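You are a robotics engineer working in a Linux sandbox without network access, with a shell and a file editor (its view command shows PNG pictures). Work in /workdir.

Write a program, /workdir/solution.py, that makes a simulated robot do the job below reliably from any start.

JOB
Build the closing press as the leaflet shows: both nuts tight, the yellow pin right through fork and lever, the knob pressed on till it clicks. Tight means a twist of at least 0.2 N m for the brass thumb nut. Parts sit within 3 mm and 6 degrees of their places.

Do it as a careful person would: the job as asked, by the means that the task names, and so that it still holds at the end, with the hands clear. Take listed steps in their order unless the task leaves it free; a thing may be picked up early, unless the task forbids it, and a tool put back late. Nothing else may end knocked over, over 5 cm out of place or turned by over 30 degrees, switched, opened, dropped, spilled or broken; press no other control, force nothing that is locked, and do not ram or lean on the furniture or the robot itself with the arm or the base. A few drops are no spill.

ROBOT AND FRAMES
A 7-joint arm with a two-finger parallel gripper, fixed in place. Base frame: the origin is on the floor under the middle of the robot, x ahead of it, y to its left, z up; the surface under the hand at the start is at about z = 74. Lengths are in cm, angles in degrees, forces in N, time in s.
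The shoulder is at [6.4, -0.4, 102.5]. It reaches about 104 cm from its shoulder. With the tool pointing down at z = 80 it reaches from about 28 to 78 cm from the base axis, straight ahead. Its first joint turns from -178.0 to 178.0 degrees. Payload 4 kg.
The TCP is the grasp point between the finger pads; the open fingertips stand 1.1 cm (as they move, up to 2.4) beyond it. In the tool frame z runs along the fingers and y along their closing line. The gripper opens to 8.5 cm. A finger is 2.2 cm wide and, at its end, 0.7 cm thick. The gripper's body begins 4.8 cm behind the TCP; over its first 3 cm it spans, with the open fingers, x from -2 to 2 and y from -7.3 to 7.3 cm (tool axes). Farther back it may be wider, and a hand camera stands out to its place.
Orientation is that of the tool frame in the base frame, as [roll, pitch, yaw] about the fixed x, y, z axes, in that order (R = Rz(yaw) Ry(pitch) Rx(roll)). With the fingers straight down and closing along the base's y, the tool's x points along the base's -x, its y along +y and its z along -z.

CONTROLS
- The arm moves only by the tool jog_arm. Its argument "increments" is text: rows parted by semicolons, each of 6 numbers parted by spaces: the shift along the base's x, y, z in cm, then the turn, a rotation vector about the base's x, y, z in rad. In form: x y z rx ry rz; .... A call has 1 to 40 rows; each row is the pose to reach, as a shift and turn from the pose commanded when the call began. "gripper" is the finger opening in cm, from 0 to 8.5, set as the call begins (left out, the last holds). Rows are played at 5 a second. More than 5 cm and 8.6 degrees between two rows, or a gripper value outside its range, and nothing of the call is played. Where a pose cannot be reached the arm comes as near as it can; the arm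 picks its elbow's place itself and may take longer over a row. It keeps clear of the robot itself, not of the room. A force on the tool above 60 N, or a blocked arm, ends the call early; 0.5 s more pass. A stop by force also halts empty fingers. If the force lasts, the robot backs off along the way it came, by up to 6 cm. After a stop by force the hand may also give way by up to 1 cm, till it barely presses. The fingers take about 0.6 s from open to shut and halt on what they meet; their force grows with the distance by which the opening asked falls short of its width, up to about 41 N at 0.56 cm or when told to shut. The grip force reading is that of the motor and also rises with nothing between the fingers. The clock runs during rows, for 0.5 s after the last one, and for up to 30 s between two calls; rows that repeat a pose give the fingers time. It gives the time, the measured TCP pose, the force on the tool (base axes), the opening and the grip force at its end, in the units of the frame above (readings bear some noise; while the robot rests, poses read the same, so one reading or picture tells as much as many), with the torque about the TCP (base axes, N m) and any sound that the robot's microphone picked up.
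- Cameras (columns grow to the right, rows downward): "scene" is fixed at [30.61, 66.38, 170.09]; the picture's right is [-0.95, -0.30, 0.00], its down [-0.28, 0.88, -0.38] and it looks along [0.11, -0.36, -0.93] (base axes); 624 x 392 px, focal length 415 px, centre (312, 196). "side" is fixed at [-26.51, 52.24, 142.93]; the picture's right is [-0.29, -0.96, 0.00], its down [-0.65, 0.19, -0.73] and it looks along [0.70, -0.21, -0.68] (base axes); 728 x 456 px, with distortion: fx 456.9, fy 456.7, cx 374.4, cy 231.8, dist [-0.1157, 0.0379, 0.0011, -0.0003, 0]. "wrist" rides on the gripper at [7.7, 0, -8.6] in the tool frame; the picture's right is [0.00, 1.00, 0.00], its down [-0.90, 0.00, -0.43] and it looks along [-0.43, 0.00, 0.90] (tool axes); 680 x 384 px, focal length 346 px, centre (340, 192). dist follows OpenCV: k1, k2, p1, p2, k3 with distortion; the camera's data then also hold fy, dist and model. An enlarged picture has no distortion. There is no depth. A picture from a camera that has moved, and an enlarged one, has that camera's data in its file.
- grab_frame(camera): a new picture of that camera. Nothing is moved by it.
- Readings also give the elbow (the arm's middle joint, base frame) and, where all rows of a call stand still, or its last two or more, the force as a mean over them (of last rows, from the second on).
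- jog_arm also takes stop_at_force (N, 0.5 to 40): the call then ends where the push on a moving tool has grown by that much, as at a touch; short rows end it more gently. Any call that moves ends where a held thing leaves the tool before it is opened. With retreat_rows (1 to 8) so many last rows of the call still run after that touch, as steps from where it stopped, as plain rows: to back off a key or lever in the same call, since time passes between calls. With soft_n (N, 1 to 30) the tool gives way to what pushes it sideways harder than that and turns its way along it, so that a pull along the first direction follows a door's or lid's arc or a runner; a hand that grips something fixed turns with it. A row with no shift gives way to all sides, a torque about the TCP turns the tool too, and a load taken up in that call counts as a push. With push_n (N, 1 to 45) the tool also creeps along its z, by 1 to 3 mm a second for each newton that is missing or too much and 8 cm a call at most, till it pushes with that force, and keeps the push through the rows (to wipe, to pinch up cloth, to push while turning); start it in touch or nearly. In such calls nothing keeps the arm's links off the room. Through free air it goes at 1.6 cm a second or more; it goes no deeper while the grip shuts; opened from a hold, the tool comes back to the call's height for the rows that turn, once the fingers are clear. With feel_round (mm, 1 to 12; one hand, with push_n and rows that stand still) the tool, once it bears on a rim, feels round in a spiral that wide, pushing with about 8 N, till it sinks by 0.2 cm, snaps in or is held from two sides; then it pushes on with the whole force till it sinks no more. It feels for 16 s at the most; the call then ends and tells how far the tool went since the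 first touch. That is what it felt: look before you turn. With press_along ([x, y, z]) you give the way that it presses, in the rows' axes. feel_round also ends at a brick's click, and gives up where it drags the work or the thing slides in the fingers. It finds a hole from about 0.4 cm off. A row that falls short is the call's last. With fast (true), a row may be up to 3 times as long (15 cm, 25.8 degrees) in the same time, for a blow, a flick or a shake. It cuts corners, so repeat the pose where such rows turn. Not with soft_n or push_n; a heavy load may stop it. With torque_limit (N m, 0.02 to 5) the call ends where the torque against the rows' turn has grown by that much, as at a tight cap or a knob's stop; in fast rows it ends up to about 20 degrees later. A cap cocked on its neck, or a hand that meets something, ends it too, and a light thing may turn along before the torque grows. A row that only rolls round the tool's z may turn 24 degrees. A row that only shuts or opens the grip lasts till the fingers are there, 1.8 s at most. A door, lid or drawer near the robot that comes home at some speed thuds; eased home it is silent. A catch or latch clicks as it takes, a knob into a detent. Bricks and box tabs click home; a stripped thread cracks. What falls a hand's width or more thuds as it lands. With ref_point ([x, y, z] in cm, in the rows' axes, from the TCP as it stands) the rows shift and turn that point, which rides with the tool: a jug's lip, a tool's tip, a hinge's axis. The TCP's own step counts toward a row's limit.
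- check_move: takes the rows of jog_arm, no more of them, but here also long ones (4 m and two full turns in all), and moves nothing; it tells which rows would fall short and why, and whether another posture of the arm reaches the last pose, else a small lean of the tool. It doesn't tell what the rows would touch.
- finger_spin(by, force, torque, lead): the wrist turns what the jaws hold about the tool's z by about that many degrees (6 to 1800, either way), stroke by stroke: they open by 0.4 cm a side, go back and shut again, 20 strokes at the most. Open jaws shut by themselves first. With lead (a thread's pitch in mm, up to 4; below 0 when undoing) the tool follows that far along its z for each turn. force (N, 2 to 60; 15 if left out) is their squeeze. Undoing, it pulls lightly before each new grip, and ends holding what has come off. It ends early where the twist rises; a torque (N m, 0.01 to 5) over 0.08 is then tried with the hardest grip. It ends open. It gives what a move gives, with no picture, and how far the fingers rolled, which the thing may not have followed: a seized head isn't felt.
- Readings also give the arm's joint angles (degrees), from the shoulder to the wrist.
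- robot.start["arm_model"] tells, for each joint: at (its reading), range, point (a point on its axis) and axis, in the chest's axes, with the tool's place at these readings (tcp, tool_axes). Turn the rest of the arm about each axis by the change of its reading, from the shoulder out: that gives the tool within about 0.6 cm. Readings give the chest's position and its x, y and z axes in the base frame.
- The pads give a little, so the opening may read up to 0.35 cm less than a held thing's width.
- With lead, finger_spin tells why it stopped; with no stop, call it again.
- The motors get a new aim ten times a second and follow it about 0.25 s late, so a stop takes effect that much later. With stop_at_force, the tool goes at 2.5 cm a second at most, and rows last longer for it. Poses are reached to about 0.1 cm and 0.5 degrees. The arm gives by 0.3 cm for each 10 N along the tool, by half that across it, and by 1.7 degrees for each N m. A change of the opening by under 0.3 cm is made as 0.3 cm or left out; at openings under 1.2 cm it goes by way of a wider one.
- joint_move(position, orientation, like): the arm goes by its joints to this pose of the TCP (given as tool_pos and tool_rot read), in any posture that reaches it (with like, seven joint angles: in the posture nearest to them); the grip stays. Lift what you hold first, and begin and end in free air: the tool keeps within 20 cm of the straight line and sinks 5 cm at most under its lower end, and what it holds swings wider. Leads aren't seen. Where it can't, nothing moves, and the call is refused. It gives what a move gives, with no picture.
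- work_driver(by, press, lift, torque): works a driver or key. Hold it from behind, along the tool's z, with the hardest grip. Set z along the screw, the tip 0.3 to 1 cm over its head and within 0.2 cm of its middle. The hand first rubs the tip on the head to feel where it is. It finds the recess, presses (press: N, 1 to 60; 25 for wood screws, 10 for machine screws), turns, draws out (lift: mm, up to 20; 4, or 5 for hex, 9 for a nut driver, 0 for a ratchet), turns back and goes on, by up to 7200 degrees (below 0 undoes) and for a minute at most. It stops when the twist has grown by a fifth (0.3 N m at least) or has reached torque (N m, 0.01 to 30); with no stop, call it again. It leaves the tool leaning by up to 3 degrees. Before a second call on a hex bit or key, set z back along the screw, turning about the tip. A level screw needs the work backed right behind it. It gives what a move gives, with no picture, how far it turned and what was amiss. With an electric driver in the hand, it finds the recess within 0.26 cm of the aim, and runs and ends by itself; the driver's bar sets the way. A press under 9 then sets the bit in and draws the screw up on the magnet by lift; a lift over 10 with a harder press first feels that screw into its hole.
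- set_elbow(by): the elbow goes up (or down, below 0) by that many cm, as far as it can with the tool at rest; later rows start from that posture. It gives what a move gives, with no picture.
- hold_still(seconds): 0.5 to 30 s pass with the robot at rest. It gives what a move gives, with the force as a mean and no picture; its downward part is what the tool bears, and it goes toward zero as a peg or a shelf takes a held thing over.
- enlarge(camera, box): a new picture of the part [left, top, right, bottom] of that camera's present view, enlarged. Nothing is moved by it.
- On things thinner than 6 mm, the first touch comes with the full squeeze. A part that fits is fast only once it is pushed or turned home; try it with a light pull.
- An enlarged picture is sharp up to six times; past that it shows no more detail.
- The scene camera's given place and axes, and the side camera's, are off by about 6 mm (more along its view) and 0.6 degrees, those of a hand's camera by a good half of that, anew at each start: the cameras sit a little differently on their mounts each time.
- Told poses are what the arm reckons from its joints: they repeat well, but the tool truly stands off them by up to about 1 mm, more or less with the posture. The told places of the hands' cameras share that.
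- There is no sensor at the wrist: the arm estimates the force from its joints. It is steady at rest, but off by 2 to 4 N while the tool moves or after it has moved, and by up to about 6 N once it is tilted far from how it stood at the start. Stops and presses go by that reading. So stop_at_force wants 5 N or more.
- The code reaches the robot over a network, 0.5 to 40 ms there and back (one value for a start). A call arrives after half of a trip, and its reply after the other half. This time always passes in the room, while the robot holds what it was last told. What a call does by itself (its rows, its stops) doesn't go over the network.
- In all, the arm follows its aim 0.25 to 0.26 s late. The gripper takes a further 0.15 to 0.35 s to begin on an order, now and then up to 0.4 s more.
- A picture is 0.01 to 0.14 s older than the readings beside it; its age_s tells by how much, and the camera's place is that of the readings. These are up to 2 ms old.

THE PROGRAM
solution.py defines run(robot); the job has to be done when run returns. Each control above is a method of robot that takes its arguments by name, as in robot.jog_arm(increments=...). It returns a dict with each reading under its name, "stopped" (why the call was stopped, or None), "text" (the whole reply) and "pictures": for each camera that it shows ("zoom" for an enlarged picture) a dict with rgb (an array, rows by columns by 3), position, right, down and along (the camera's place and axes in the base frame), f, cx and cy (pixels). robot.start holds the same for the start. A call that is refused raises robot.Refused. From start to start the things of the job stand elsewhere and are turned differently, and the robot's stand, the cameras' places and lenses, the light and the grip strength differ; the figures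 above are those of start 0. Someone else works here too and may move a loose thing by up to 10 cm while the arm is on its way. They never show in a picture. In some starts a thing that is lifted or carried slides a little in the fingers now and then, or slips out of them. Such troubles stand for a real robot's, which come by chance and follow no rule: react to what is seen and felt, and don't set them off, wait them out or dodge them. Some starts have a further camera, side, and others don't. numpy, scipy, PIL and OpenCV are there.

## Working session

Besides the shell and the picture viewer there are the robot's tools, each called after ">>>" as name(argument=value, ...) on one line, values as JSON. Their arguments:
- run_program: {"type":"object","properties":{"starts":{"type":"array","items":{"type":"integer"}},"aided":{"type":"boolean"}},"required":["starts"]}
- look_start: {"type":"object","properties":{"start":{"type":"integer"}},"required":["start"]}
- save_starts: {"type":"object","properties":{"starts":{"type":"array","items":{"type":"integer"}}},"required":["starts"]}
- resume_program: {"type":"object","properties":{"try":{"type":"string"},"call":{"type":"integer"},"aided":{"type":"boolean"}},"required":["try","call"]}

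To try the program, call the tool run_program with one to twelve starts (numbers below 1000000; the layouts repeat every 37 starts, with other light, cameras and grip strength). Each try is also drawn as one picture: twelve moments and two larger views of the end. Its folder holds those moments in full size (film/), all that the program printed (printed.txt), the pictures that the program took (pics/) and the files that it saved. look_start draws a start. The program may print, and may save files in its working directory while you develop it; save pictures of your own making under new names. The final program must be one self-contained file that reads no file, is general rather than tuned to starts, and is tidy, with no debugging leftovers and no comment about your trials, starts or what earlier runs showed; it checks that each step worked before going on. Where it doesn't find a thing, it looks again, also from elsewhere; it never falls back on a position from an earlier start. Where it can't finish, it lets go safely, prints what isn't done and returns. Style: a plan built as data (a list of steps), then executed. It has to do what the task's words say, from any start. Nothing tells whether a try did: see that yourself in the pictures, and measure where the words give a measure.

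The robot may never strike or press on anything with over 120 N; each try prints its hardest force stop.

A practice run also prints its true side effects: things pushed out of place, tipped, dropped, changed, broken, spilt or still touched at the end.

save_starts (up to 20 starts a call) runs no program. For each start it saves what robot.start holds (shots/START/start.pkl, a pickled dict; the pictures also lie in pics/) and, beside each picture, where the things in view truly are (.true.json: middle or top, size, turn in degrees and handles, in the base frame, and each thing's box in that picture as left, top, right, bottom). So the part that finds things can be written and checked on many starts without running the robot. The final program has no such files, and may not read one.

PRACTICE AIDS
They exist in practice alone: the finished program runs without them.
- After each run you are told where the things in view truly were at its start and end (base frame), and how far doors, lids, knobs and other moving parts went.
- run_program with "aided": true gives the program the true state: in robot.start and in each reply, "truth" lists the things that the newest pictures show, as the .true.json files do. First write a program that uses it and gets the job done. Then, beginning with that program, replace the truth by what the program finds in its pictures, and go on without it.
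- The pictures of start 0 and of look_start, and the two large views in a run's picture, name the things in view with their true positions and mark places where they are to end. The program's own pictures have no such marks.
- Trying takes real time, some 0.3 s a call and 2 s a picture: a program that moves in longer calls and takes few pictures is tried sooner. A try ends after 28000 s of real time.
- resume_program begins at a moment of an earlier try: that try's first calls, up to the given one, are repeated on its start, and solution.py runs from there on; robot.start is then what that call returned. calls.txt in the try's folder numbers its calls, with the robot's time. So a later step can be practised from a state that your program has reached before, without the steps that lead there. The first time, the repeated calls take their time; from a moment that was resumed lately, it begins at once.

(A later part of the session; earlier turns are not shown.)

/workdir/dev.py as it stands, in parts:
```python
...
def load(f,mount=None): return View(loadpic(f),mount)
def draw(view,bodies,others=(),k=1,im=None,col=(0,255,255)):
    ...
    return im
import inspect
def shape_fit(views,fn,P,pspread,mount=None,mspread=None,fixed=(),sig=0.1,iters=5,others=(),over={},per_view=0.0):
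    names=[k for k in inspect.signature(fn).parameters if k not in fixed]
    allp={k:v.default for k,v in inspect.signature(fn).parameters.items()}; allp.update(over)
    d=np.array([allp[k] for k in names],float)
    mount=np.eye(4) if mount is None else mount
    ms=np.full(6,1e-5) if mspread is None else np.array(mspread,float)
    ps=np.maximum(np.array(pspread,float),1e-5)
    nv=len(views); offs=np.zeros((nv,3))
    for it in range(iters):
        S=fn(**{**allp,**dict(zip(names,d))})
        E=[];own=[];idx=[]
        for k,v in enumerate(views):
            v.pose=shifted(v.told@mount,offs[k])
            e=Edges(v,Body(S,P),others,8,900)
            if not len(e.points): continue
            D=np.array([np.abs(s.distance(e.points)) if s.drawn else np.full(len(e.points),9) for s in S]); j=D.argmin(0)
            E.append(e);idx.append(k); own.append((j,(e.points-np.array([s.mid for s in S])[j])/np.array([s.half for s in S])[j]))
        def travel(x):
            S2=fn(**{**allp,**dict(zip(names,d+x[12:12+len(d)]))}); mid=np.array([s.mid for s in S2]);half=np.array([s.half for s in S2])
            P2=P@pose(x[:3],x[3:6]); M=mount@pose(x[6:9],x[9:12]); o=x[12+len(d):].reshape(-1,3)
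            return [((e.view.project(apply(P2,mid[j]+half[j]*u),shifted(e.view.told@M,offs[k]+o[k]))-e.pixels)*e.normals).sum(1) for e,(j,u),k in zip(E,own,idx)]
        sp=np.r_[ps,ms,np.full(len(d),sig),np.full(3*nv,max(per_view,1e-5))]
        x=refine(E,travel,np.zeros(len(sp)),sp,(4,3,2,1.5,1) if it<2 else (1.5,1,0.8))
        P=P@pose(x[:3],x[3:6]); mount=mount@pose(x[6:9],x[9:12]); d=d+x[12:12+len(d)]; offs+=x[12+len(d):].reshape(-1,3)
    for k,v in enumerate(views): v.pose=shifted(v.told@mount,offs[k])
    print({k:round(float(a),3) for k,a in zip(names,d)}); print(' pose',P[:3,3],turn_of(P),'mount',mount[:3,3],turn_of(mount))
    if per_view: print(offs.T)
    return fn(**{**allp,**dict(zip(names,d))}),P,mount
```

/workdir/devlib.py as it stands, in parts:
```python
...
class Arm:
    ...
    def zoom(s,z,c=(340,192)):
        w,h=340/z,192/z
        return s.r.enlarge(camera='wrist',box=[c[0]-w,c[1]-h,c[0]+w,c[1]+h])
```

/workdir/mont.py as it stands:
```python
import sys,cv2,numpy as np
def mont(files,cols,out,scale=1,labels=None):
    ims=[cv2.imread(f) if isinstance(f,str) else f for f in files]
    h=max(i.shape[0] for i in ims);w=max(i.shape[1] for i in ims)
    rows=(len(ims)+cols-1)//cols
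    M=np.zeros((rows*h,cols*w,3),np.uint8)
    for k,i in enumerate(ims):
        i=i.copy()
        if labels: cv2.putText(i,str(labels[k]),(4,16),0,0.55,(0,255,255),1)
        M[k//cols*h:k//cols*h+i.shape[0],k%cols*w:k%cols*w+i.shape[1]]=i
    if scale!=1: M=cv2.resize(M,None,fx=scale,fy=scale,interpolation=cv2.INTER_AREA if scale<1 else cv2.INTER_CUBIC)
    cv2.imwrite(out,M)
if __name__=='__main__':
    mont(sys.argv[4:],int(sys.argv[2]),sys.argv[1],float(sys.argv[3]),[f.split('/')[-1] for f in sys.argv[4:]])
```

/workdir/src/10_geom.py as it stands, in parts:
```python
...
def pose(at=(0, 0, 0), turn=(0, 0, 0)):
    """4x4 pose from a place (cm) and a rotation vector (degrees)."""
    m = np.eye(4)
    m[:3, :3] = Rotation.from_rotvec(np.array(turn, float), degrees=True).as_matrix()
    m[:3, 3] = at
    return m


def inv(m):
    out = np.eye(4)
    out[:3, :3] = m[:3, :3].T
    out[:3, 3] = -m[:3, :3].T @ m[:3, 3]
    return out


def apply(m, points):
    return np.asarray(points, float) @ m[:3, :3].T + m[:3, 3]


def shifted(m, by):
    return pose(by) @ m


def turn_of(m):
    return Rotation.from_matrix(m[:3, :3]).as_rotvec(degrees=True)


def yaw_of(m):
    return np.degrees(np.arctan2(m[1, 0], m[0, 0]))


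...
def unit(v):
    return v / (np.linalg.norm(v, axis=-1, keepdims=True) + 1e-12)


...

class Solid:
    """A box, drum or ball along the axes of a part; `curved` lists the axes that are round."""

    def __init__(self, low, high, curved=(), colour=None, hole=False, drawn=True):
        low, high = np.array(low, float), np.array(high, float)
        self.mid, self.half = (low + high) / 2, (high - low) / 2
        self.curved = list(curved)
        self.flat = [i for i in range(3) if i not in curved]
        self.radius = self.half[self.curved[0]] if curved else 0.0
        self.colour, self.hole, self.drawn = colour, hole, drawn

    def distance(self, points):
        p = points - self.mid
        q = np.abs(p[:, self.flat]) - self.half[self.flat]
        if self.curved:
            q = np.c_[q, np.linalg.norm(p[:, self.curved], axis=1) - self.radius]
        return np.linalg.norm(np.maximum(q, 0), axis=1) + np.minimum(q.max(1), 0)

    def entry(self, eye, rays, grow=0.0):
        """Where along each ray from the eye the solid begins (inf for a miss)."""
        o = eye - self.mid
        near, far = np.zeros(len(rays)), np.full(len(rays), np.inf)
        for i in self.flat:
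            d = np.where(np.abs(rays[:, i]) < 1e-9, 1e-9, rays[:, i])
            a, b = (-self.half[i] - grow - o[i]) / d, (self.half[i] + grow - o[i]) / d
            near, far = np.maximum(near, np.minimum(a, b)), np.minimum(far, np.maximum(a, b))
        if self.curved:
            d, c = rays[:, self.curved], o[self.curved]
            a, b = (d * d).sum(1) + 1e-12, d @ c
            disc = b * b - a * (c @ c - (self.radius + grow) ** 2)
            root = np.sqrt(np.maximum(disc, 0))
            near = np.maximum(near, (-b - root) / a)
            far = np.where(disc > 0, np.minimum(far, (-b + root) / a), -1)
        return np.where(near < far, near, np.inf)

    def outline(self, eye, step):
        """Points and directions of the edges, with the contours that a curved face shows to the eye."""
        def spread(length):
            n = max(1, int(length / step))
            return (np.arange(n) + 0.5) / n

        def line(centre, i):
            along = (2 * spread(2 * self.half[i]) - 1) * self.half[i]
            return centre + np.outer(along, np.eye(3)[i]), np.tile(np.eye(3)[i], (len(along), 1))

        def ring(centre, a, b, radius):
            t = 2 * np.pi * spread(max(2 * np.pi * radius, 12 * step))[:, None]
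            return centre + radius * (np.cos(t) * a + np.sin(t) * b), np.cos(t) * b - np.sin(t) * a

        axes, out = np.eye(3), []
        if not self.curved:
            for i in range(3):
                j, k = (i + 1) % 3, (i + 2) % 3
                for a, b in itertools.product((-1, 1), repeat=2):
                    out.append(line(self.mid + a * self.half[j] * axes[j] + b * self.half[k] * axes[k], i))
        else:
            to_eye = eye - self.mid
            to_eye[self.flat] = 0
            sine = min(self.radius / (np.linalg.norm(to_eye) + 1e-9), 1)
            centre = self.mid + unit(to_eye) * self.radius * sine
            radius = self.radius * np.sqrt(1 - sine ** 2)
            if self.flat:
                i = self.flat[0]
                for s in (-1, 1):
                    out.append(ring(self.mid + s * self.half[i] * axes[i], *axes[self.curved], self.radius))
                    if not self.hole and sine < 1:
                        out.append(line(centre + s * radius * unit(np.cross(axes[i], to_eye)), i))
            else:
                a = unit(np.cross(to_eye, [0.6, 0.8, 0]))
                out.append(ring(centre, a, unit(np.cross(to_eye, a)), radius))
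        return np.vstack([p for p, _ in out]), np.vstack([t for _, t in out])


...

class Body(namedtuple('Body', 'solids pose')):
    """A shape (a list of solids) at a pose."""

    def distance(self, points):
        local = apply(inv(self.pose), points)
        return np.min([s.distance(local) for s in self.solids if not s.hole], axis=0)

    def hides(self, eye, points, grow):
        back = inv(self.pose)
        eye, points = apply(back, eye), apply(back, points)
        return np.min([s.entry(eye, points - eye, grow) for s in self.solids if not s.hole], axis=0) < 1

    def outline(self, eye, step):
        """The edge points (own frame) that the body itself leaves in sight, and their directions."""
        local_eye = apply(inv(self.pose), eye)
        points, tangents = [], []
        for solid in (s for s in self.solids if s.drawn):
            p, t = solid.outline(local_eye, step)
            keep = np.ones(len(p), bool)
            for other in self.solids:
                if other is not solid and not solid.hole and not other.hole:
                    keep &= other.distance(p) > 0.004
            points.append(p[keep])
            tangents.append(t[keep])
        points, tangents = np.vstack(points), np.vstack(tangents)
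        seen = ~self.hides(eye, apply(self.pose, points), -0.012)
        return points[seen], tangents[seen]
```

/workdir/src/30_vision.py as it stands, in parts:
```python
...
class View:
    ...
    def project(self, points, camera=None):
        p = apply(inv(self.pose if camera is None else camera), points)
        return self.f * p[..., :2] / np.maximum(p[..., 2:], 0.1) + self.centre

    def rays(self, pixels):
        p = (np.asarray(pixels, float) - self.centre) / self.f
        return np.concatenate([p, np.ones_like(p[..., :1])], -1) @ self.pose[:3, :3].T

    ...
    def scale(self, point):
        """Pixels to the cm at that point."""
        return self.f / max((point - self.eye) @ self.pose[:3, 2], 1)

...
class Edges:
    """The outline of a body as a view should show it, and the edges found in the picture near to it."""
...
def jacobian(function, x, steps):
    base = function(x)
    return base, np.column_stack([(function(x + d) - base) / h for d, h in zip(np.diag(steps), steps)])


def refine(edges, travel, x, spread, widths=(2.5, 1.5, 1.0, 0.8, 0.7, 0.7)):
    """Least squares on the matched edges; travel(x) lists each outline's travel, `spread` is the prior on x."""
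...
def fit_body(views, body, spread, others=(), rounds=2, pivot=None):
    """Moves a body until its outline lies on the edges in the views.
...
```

View /workdir/v/a.png

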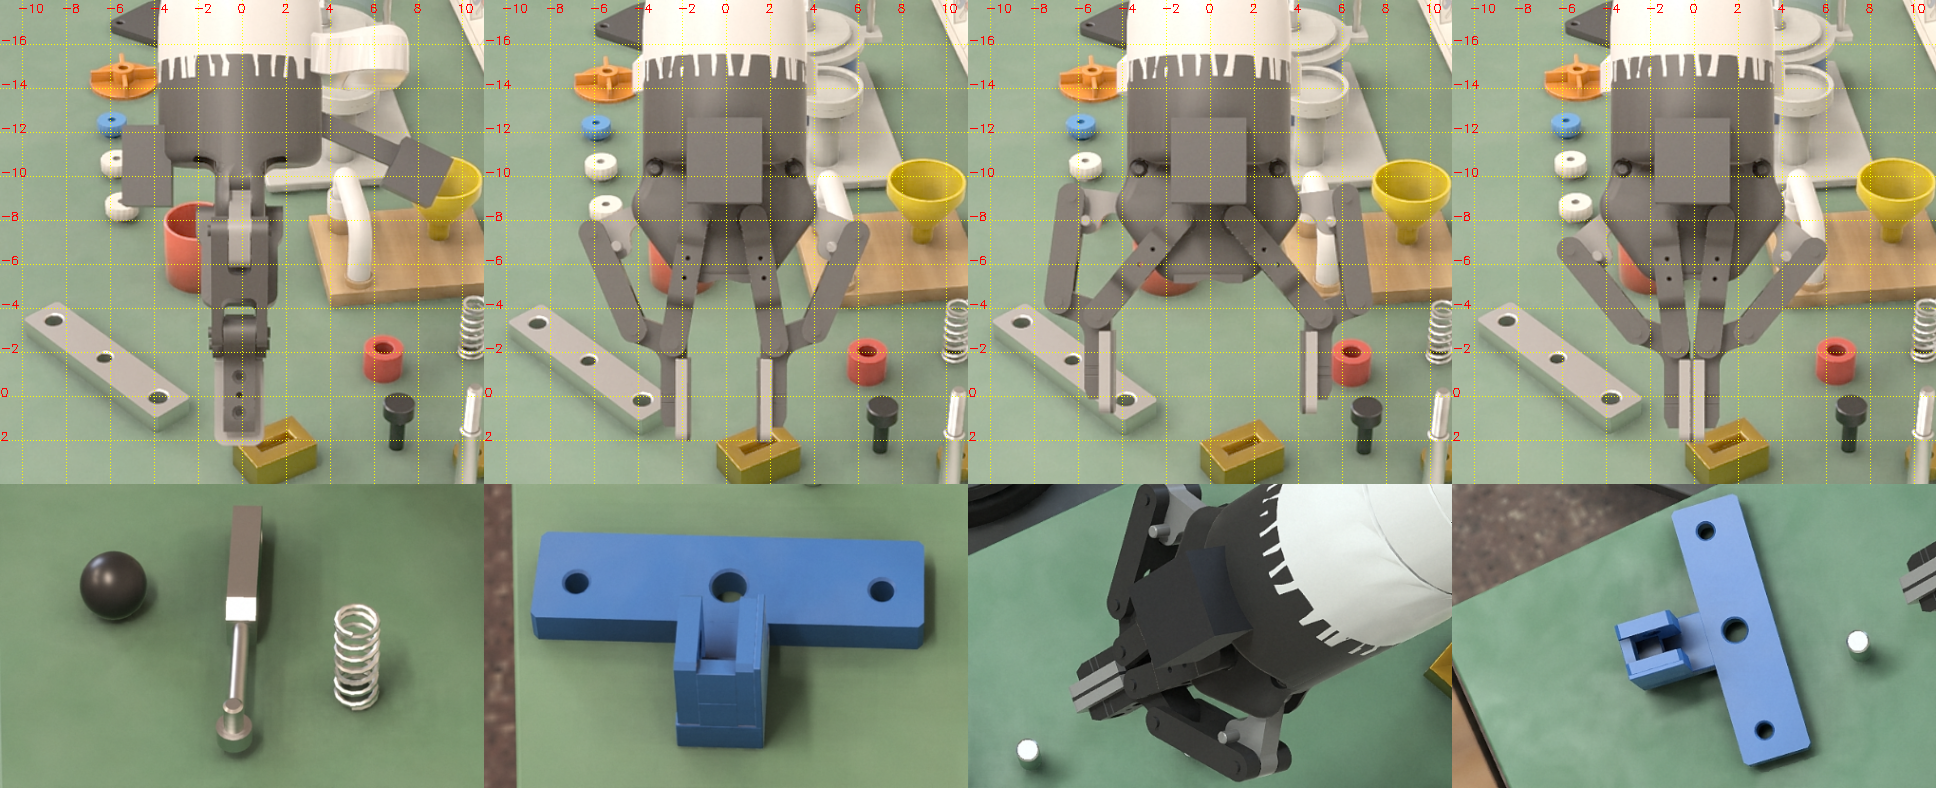

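```bash
cd /workdir
python3 - <<'E'
s=open('/workdir/src/10_geom.py').read()
a=s.index('class Solid:'); b=s.index('class Body(')
new='''class Solid:
    """A convex piece of a shape: what lies behind all `faces` and within `radius` of `mid` over the `curved` axes.

    A hole only adds its rims to the outline; a solid that is not drawn only hides and obstructs.
    """

    def __init__(self, corners, faces, lines=(), curved=(), colour=None, hole=False, drawn=True):
        corners = np.array(corners, float)
        self.mid, self.half = (corners.max(0) + corners.min(0)) / 2, np.ptp(corners, axis=0) / 2
        self.faces = np.array(faces, float).reshape(-1, 3)
        self.levels = (corners @ self.faces.T).max(0)
        self.lines, self.curved = list(lines), list(curved)
        self.radius = self.half[self.curved[0]] if curved else 0.0
        self.colour, self.hole, self.drawn = colour, hole, drawn

    def distance(self, points):
        q = points @ self.faces.T - self.levels
        if self.curved:
            q = np.c_[q, np.linalg.norm((points - self.mid)[:, self.curved], axis=1) - self.radius]
        return q.max(1)

    def entry(self, eye, rays, grow=0.0):
        """Where along each ray from the eye the solid begins (inf for a miss)."""
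        rate = rays @ self.faces.T + 1e-12
        cut = (self.levels + grow - self.faces @ eye) / rate
        near = np.where(rate < 0, cut, 0).max(1, initial=0)
        far = np.where(rate > 0, cut, np.inf).min(1, initial=np.inf)
        if self.curved:
            d, c = rays[:, self.curved], (eye - self.mid)[self.curved]
            a, b = (d * d).sum(1) + 1e-12, d @ c
            disc = b * b - a * (c @ c - (self.radius + grow) ** 2)
            root = np.sqrt(np.maximum(disc, 0))
            near = np.maximum(near, (-b - root) / a)
            far = np.where(disc > 0, np.minimum(far, (-b + root) / a), -1)
        return np.where(near < far, near, np.inf)

    def outline(self, eye, step):
        """Points and directions of the edges, with the contours that a curved face shows to the eye."""
        def shares(length):
            n = max(1, int(length / step))
            return (np.arange(n)[:, None] + 0.5) / n

        def line(a, b):
            t = shares(np.linalg.norm(b - a))
            return a + t * (b - a), np.tile(unit(b - a), (len(t), 1))

        def ring(centre, a, b, radius):
            t = 2 * np.pi * shares(max(2 * np.pi * radius, 12 * step))
            return centre + radius * (np.cos(t) * a + np.sin(t) * b), np.cos(t) * b - np.sin(t) * a

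        out = [line(a, b) for a, b in self.lines]
        if self.curved:
            axes = np.eye(3)[self.curved]
            to_eye = (eye - self.mid) @ axes.T @ axes
            sine = min(self.radius / (np.linalg.norm(to_eye) + 1e-9), 1)
            centre = self.mid + unit(to_eye) * self.radius * sine
            radius = self.radius * np.sqrt(1 - sine ** 2)
            if len(axes) == 2:
                length = self.faces[0] * self.half
                side = radius * unit(np.cross(length, to_eye))
                for s in (-1, 1):
                    out.append(ring(self.mid + s * length, *axes, self.radius))
                    if not self.hole and sine < 1:
                        out.append(line(centre + s * side - length, centre + s * side + length))
            else:
                a = unit(np.cross(to_eye, [0.6, 0.8, 0]))
                out.append(ring(centre, a, unit(np.cross(to_eye, a)), radius))
        return np.vstack([p for p, _ in out]), np.vstack([t for _, t in out])


def span_of(value):
    """A single number stands for the span from minus it to plus it."""
    return (-value, value) if np.isscalar(value) else tuple(sorted(value))


def prism(polygon, span, colour=None, axis=2, **kw):
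    """A convex polygon over the other two axes, drawn out along `axis`."""
    along = np.eye(3)[axis]
    ring = np.insert(np.array(polygon, float), axis, 0, axis=1)
    sides = unit(np.cross(np.roll(ring, -1, 0) - ring, along))
    sides *= np.sign(((ring - ring.mean(0)) * sides).sum(1, keepdims=True))
    low, high = (ring + s * along for s in span_of(span))
    lines = [*zip(low, np.roll(low, -1, 0)), *zip(high, np.roll(high, -1, 0)), *zip(low, high)]
    return Solid([*low, *high], [along, -along, *sides], lines, colour=colour, **kw)


def box(x, y, z, colour=None, **kw):
    (x0, x1), (y0, y1) = span_of(x), span_of(y)
    return prism([(x0, y0), (x1, y0), (x1, y1), (x0, y1)], z, colour, **kw)


def drum(radius, span, colour=None, at=(0, 0), axis=2, **kw):
    along = np.eye(3)[axis]
    corners = [np.insert(np.add(at, s * radius), axis, end) for s, end in zip((-1.0, 1.0), span_of(span))]
    return Solid(corners, [along, -along], curved=[i for i in range(3) if i != axis], colour=colour, **kw)


def ball(radius, at, colour=None):
    return Solid([np.add(at, -radius), np.add(at, radius)], [], curved=(0, 1, 2), colour=colour)


'''
open('/workdir/src/10_geom.py','w').write(s[:a]+new+s[b:])
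E
cat > src/20_models.py <<'E'
# ---------------------------------------------------------------- the hand

WRIST_CAMERA = np.array([[0, -0.9026, -0.4305, 7.68], [1, 0, 0, 0], [0, -0.4305, 0.9026, -8.55], [0, 0, 0, 1]])


def fingertip(opening):
    """How far the fingertips stand beyond the TCP."""
    return 2.39 - 0.985 * (5.715 - np.sqrt(5.715 ** 2 - (opening / 2 - 0.55) ** 2))


def pads(opening):
    tip, corner, solids = fingertip(opening), 0.52, []
    for side in (-1, 1):
        y = (side * (opening / 2 + 0.018), side * (opening / 2 + 0.678))
        solids += [box(1.1, y, (tip - 3.75, tip - corner)), box(1.1 - corner, y, (tip - corner, tip))]
        solids += [drum(corner, y, at=(s * (1.1 - corner), tip - corner), axis=1) for s in (-1, 1)]
    return solids


# ---------------------------------------------------------------- the kit

PLATE, SHOULDER, POST_TOP, POST_X = 1.6, 9.45, 12.68, 5.5
BASE = [box(7.8, 4.51, (0, PLATE), 'grey')]
for _x in (-1, 1):
    BASE += [box((7.8 * _x, 10 * _x), 1.2, (0, 0.6), 'grey'),
             drum(0.59, (PLATE, SHOULDER), at=(POST_X * _x, 0)),
             drum(0.4, (SHOULDER, POST_TOP - 0.15), at=(POST_X * _x, 0), drawn=False),
             drum(0.29, (POST_TOP - 0.15, POST_TOP), at=(POST_X * _x, 0))]


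E
cat >> src/30_vision.py <<'E'
def calibrate(base_views, finger_views, base_pose, mount):
    """Fits the wrist camera's mount and the base's pose to views of the base and of the robot's own fingers."""
    for spread in (0.3, 0.3, 0.1):
        edges, starts = [], []
        for view, solids, at in ([(v, BASE, base_pose) for v in base_views]
                                 + [(v, pads(w), np.eye(4)) for v, w in finger_views]):
            view.pose = view.told @ mount
            loose = (1, 1, 1, 0, 0, 4) if solids is BASE else (1, 1, 1, 0, 0, 2)
            starts.append(fit_body([view], Body(solids, at), spread * np.array(loose)).pose)
            edges.append(Edges(view, Body(solids, starts[-1]), count=600))

        def travel(x):
            places = [base_pose @ pose(x[6:9], x[9] * Z)] * len(base_views) + [np.eye(4)] * len(finger_views)
            return [e.travel(p, e.view.told @ mount @ pose(x[:3], x[3:6])) for e, p in zip(edges, places)]

        prior = np.array([0.4] * 6 + [1, 1, 1, 2])
        x = np.zeros(10)
        for _ in range(2):
            now, slope = jacobian(lambda v: np.concatenate(travel(v)), x, prior * 1e-3)
            x = x - np.linalg.solve(slope.T @ slope + np.diag(1 / prior ** 2), slope.T @ now + x / prior ** 2)
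        x = refine(edges, travel, x, prior, (3, 2, 2, 1.5))
        mount, base_pose = mount @ pose(x[:3], x[3:6]), base_pose @ pose(x[6:9], x[9] * Z)
    return mount, base_pose


E
python3 - <<'E'
s=open('/workdir/dev.py').read()
s=s.replace("D=np.array([np.abs(s.distance(e.points)) if s.drawn","D=np.array([np.abs(s.distance(e.points))-1e-6*s.hole if s.drawn")
a=s.index("E.append(e);idx.append(k);"); b=s.index("        def travel(x):")
s=s[:a]+"""E.append(e);idx.append(k); own.append(e)
            # shape derivative by regenerating the outline with the same counts
"""+s[b:]
open('/workdir/dev.py','w').write(s[:s.index('import inspect')]+'''import inspect
def shape_fit(views,fn,P,pspread,mount=None,fixed=(),sig=0.1,iters=5,others=(),per_view=0.02):
    allp={k:v.default for k,v in inspect.signature(fn).parameters.items()}
    names=[k for k in allp if k not in fixed]
    d=np.array([allp[k] for k in names],float); ps=np.maximum(np.array(pspread,float),1e-5)
    nv=len(views); offs=np.zeros((nv,3)); cams=[v.pose for v in views]
    mk=lambda d: fn(**{**allp,**dict(zip(names,d))})
    for it in range(iters):
        S=mk(d);E=[];J=[];idx=[]
        for k,v in enumerate(views):
            v.pose=shifted(cams[k],offs[k]); e=Edges(v,Body(S,P),others,8,900)
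            if not len(e.points): continue
            eye=apply(inv(P),v.eye); step=max(3/v.scale(P[:3,3]),sum(s.half.sum() for s in S if s.drawn)*3/900)
            al=lambda S:np.vstack([s.outline(eye,step)[0] for s in S if s.drawn])
            A=al(S); j=np.array([np.argmin(np.abs(A-p).sum(1)) for p in e.points]); cols=[]
            for h in np.eye(len(d))*1e-6:
                B=al(mk(d+h)); sg=1
                if len(B)!=len(A): B=al(mk(d-h)); sg=-1
                cols.append(sg*(B[j]-A[j])/1e-6 if len(B)==len(A) else 0*A[j])
            E.append(e);idx.append(k);J.append(np.stack(cols,-1))
        def travel(x):
            P2=P@pose(x[:3],x[3:6]); o=x[6+len(d):].reshape(-1,3)
            return [((e.view.project(apply(P2,e.points+j@x[6:6+len(d)]),shifted(cams[k],offs[k]+o[k]))-e.pixels)*e.normals).sum(1) for e,j,k in zip(E,J,idx)]
        sp=np.r_[ps,np.full(len(d),sig),np.full(3*nv,max(per_view,1e-5))]
        x=refine(E,travel,np.zeros(len(sp)),sp,(4,3,2,1.5,1) if it<2 else (1.5,1,0.8))
        P=P@pose(x[:3],x[3:6]); d=d+x[6:6+len(d)]; offs+=x[6+len(d):].reshape(-1,3)
    for k,v in enumerate(views): v.pose=shifted(cams[k],offs[k])
    print({k:round(float(a),3) for k,a in zip(names,d)},' pose',P[:3,3],turn_of(P))
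    return mk(d),P
''')
E
cat > m7.py <<'E'
from dev import *
fs=sorted(glob.glob('runs/008_start10/pics/*zoom.png'))
V=[load(f) for f in fs[:5]]; F=load(fs[5]); F.told=WRIST_CAMERA
M,P=calibrate(V,[(F,8.52)],pose((42.7,43.3,74),(0,0,-45)),np.eye(4)); print(M[:3,3],turn_of(M),P[:3,3],yaw_of(P)); np.save('mount10.npy',M)
for v in V:
    v.pose=v.told@M; f=fit_body([v],Body(BASE,P),(.3,.3,.3,0,0,1)); print(f.pose[:3,3]-P[:3,3],round(yaw_of(f.pose),2),round(f.score,2))
def base(L=7.8,W=4.5,H=1.6,tx=10,ty=1.2,th=0.6,px=5.5,ps=9.5,pt=12.75,pr=0.59,tr=0.29):
    s=[box(L,W,(0,H)),box((L,tx),ty,(0,th)),box((-tx,-L),ty,(0,th))]
    for x in (-px,px): s+=[drum(pr,(H,ps),at=(x,0)),drum(0.4,(ps,pt-.15),at=(x,0),drawn=False),drum(tr,(pt-.15,pt),at=(x,0))]
    return s
L=lambda *k:[load(f'runs/008_start10/pics/{x:03d}_zoom.png',M) for x in k]
shape_fit(V+L(76),base,P,(1,1,.2,0,0,1))
ims=[]
def go(name,V,fn,P,sp=(.3,.3,0,0,0,3),fixed=(),show=9):
    f=fit_body(V[:1],Body(fn(),P),sp); print(name,round(f.score,2),end=' ')
    S,P=shape_fit(V,fn,f.pose,sp,fixed=fixed)
    for v in V[:show]: ims.append(draw(v,[Body(S,P)]))
def bridge(a=7,b0=2.1,b=1.5,h=1.4,px=5.5,r=.55,r0=.74,n=1.5,y0=2.6,y1=5.6,H=5,g=.65,xl=1.6,xr=1.45,yb=5.0,c=.3,hb=4.7,yf=3.8,hf=2.6,q=.2):
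    cheek=[(y0,h),(y1,h),(y1,H-c),(y1-c,H),(y0+c,H),(y0,H-c)]
    return [prism([(-a,-b0+q),(-a+q,-b0),(a-q,-b0),(a,-b0+q),(a,b-q),(a-q,b),(-a+q,b),(-a,b-q)],(0,h)),box(n,(b,y1),(0,h)),prism(cheek,(-xl,-g),axis=0),prism(cheek,(g,xr),axis=0),box(g,(yb,y1),(h,hb)),box(g,(yf,yb),(h,hf))]+[drum(q,(.1,h),at=(x,0),hole=True) for x,q in ((-px,r),(0,r0),(px,r))]
go('bridge',L(69,48,55,62),bridge,pose((40.3,17.8,74),(0,0,-143))@pose((0,-1.75,0)))
M3=np.load('mount3.npy')
L3=lambda r,*k:[load(f'runs/{r:03d}_start3/pics/{x:03d}_zoom.png',M3) for x in k]
def lever(w=.575,h=2.0,yb=1.0,yf=-5.3,c=.4,cf=.8,hf=1.5,r=.3,zr=1.0,ys=-10.8,R=.7,z0=.6,z1=1.4,rs=.3,zs=2.7,rh=.5,zh=1.0):
    return [prism([(yb-c,0),(yb,c),(yb,h-c),(yb-c,h),(yf+cf,h),(yf,hf),(yf,0)],w,axis=0),drum(r,(ys+R-.05,yf),at=(0,zr),axis=1),drum(R,(z0,z1),at=(0,ys)),drum(rs,(z1,zs),at=(0,ys)),drum(rh,w,at=(0,zh),axis=0,hole=True)]
go('lever',L3(6,65)+L3(7,34,29)+L3(5,19,22),lever,pose((28.8,45.6,73.97),(0,0,168))@pose((0,5.25,0)),show=5)
mont(ims,3,'v/a.png')
E
time python3 m7.py
```

```text
[ 0.18   0.095 -0.366] [ 0.161 -0.235  0.118] [42.731 43.618 74.104] -44.808472027204566
[ 0.012 -0.011  0.025] -44.86 0.91
[0.008 0.    0.013] -44.82 0.87
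[-0.044 -0.014  0.023] -44.85 0.89
[ 0.009 -0.009  0.043] -44.81 0.95
[ 0.021 -0.001 -0.02 ] -44.78 0.95
{'L': 7.81, 'W': 4.528, 'H': 1.529, 'tx': 10.008, 'ty': 1.197, 'th': 0.507, 'px': 5.51, 'ps': 9.372, 'pt': 12.627, 'pr': 0.592, 'tr': 0.291}  pose [42.72  43.626 74.137] [  0.      0.    -44.819]
bridge 0.92 {'a': 7.046, 'b0': 2.118, 'b': 1.516, 'h': 1.4, 'px': 5.533, 'r': 0.534, 'r0': 0.736, 'n': 1.511, 'y0': 2.715, 'y1': 5.637, 'H': 5.016, 'g': 0.657, 'xl': 1.505, 'xr': 1.414, 'yb': 5.069, 'c': 0.205, 'hb': 4.597, 'yf': 3.835, 'hf': 2.784, 'q': 0.208}  pose [39.259 19.274 74.   ] [   0.     0.  -143.1]
lever 0.59 {'w': 0.617, 'h': 1.991, 'yb': 1.012, 'yf': -5.439, 'c': 0.4, 'cf': 0.808, 'hf': 1.489, 'r': 0.253, 'zr': 1.095, 'ys': -10.866, 'R': 0.68, 'z0': 0.639, 'z1': 1.39, 'rs': 0.33, 'zs': 2.751, 'rh': 0.58, 'zh': 0.996}  pose [27.565 40.438 73.97 ] [ -0.     -0.    167.703]
real	0m8.854s
user	0m12.543s
sys	0m0.194s
```

View /workdir/v/a.png

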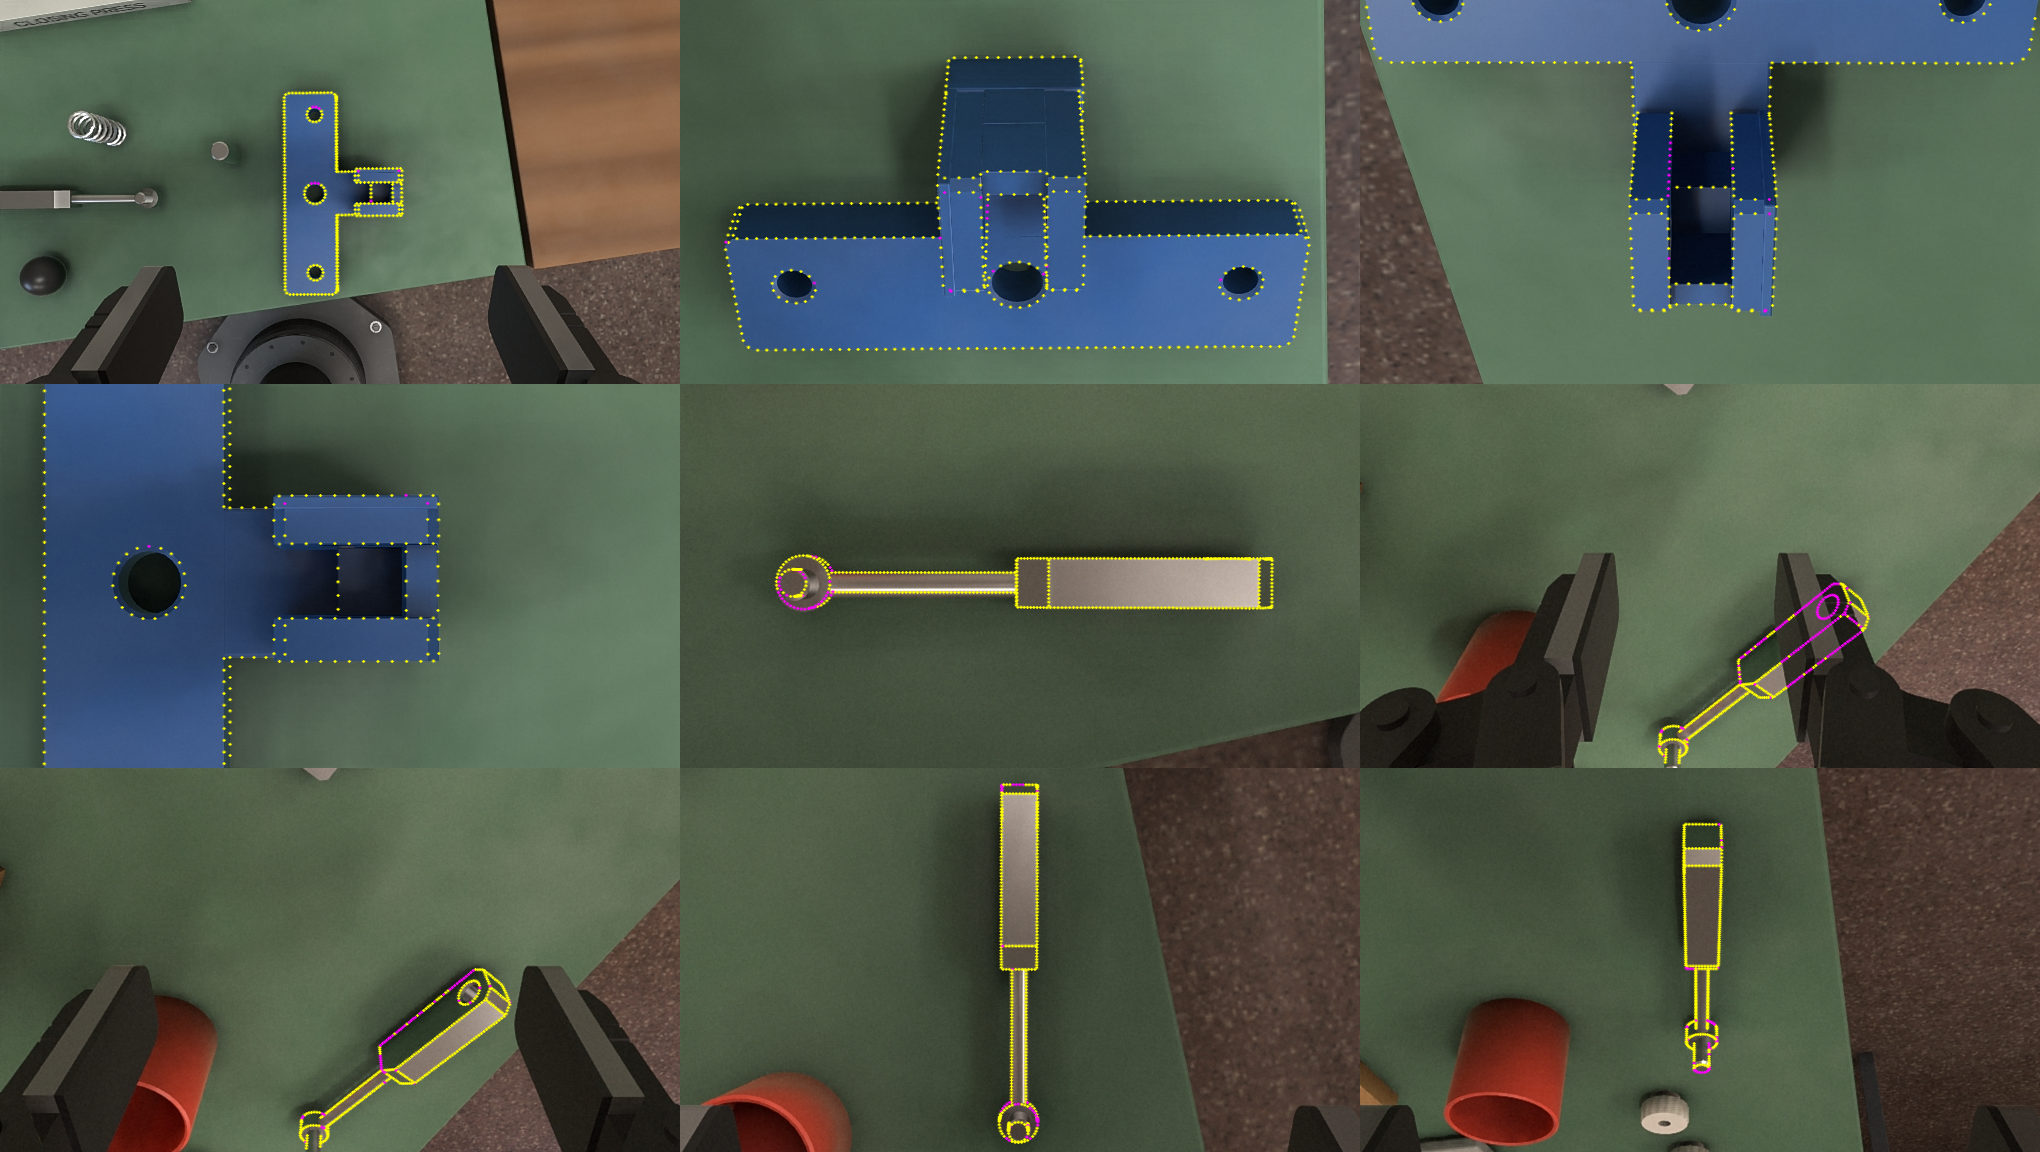

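```bash
cd /workdir; ls; wc -l src/*
```

```text
base3.npy
cam.npy
dev.py
devlib.py
layouts.pkl
m1.py
m2.py
m3.py
m4.py
m5.py
m6.py
m7.py
mont.py
mount10.npy
mount3.npy
pics
runs
shots
solution.py
src
start0
v
  187 src/10_geom.py
   30 src/20_models.py
  190 src/30_vision.py
  407 total
```

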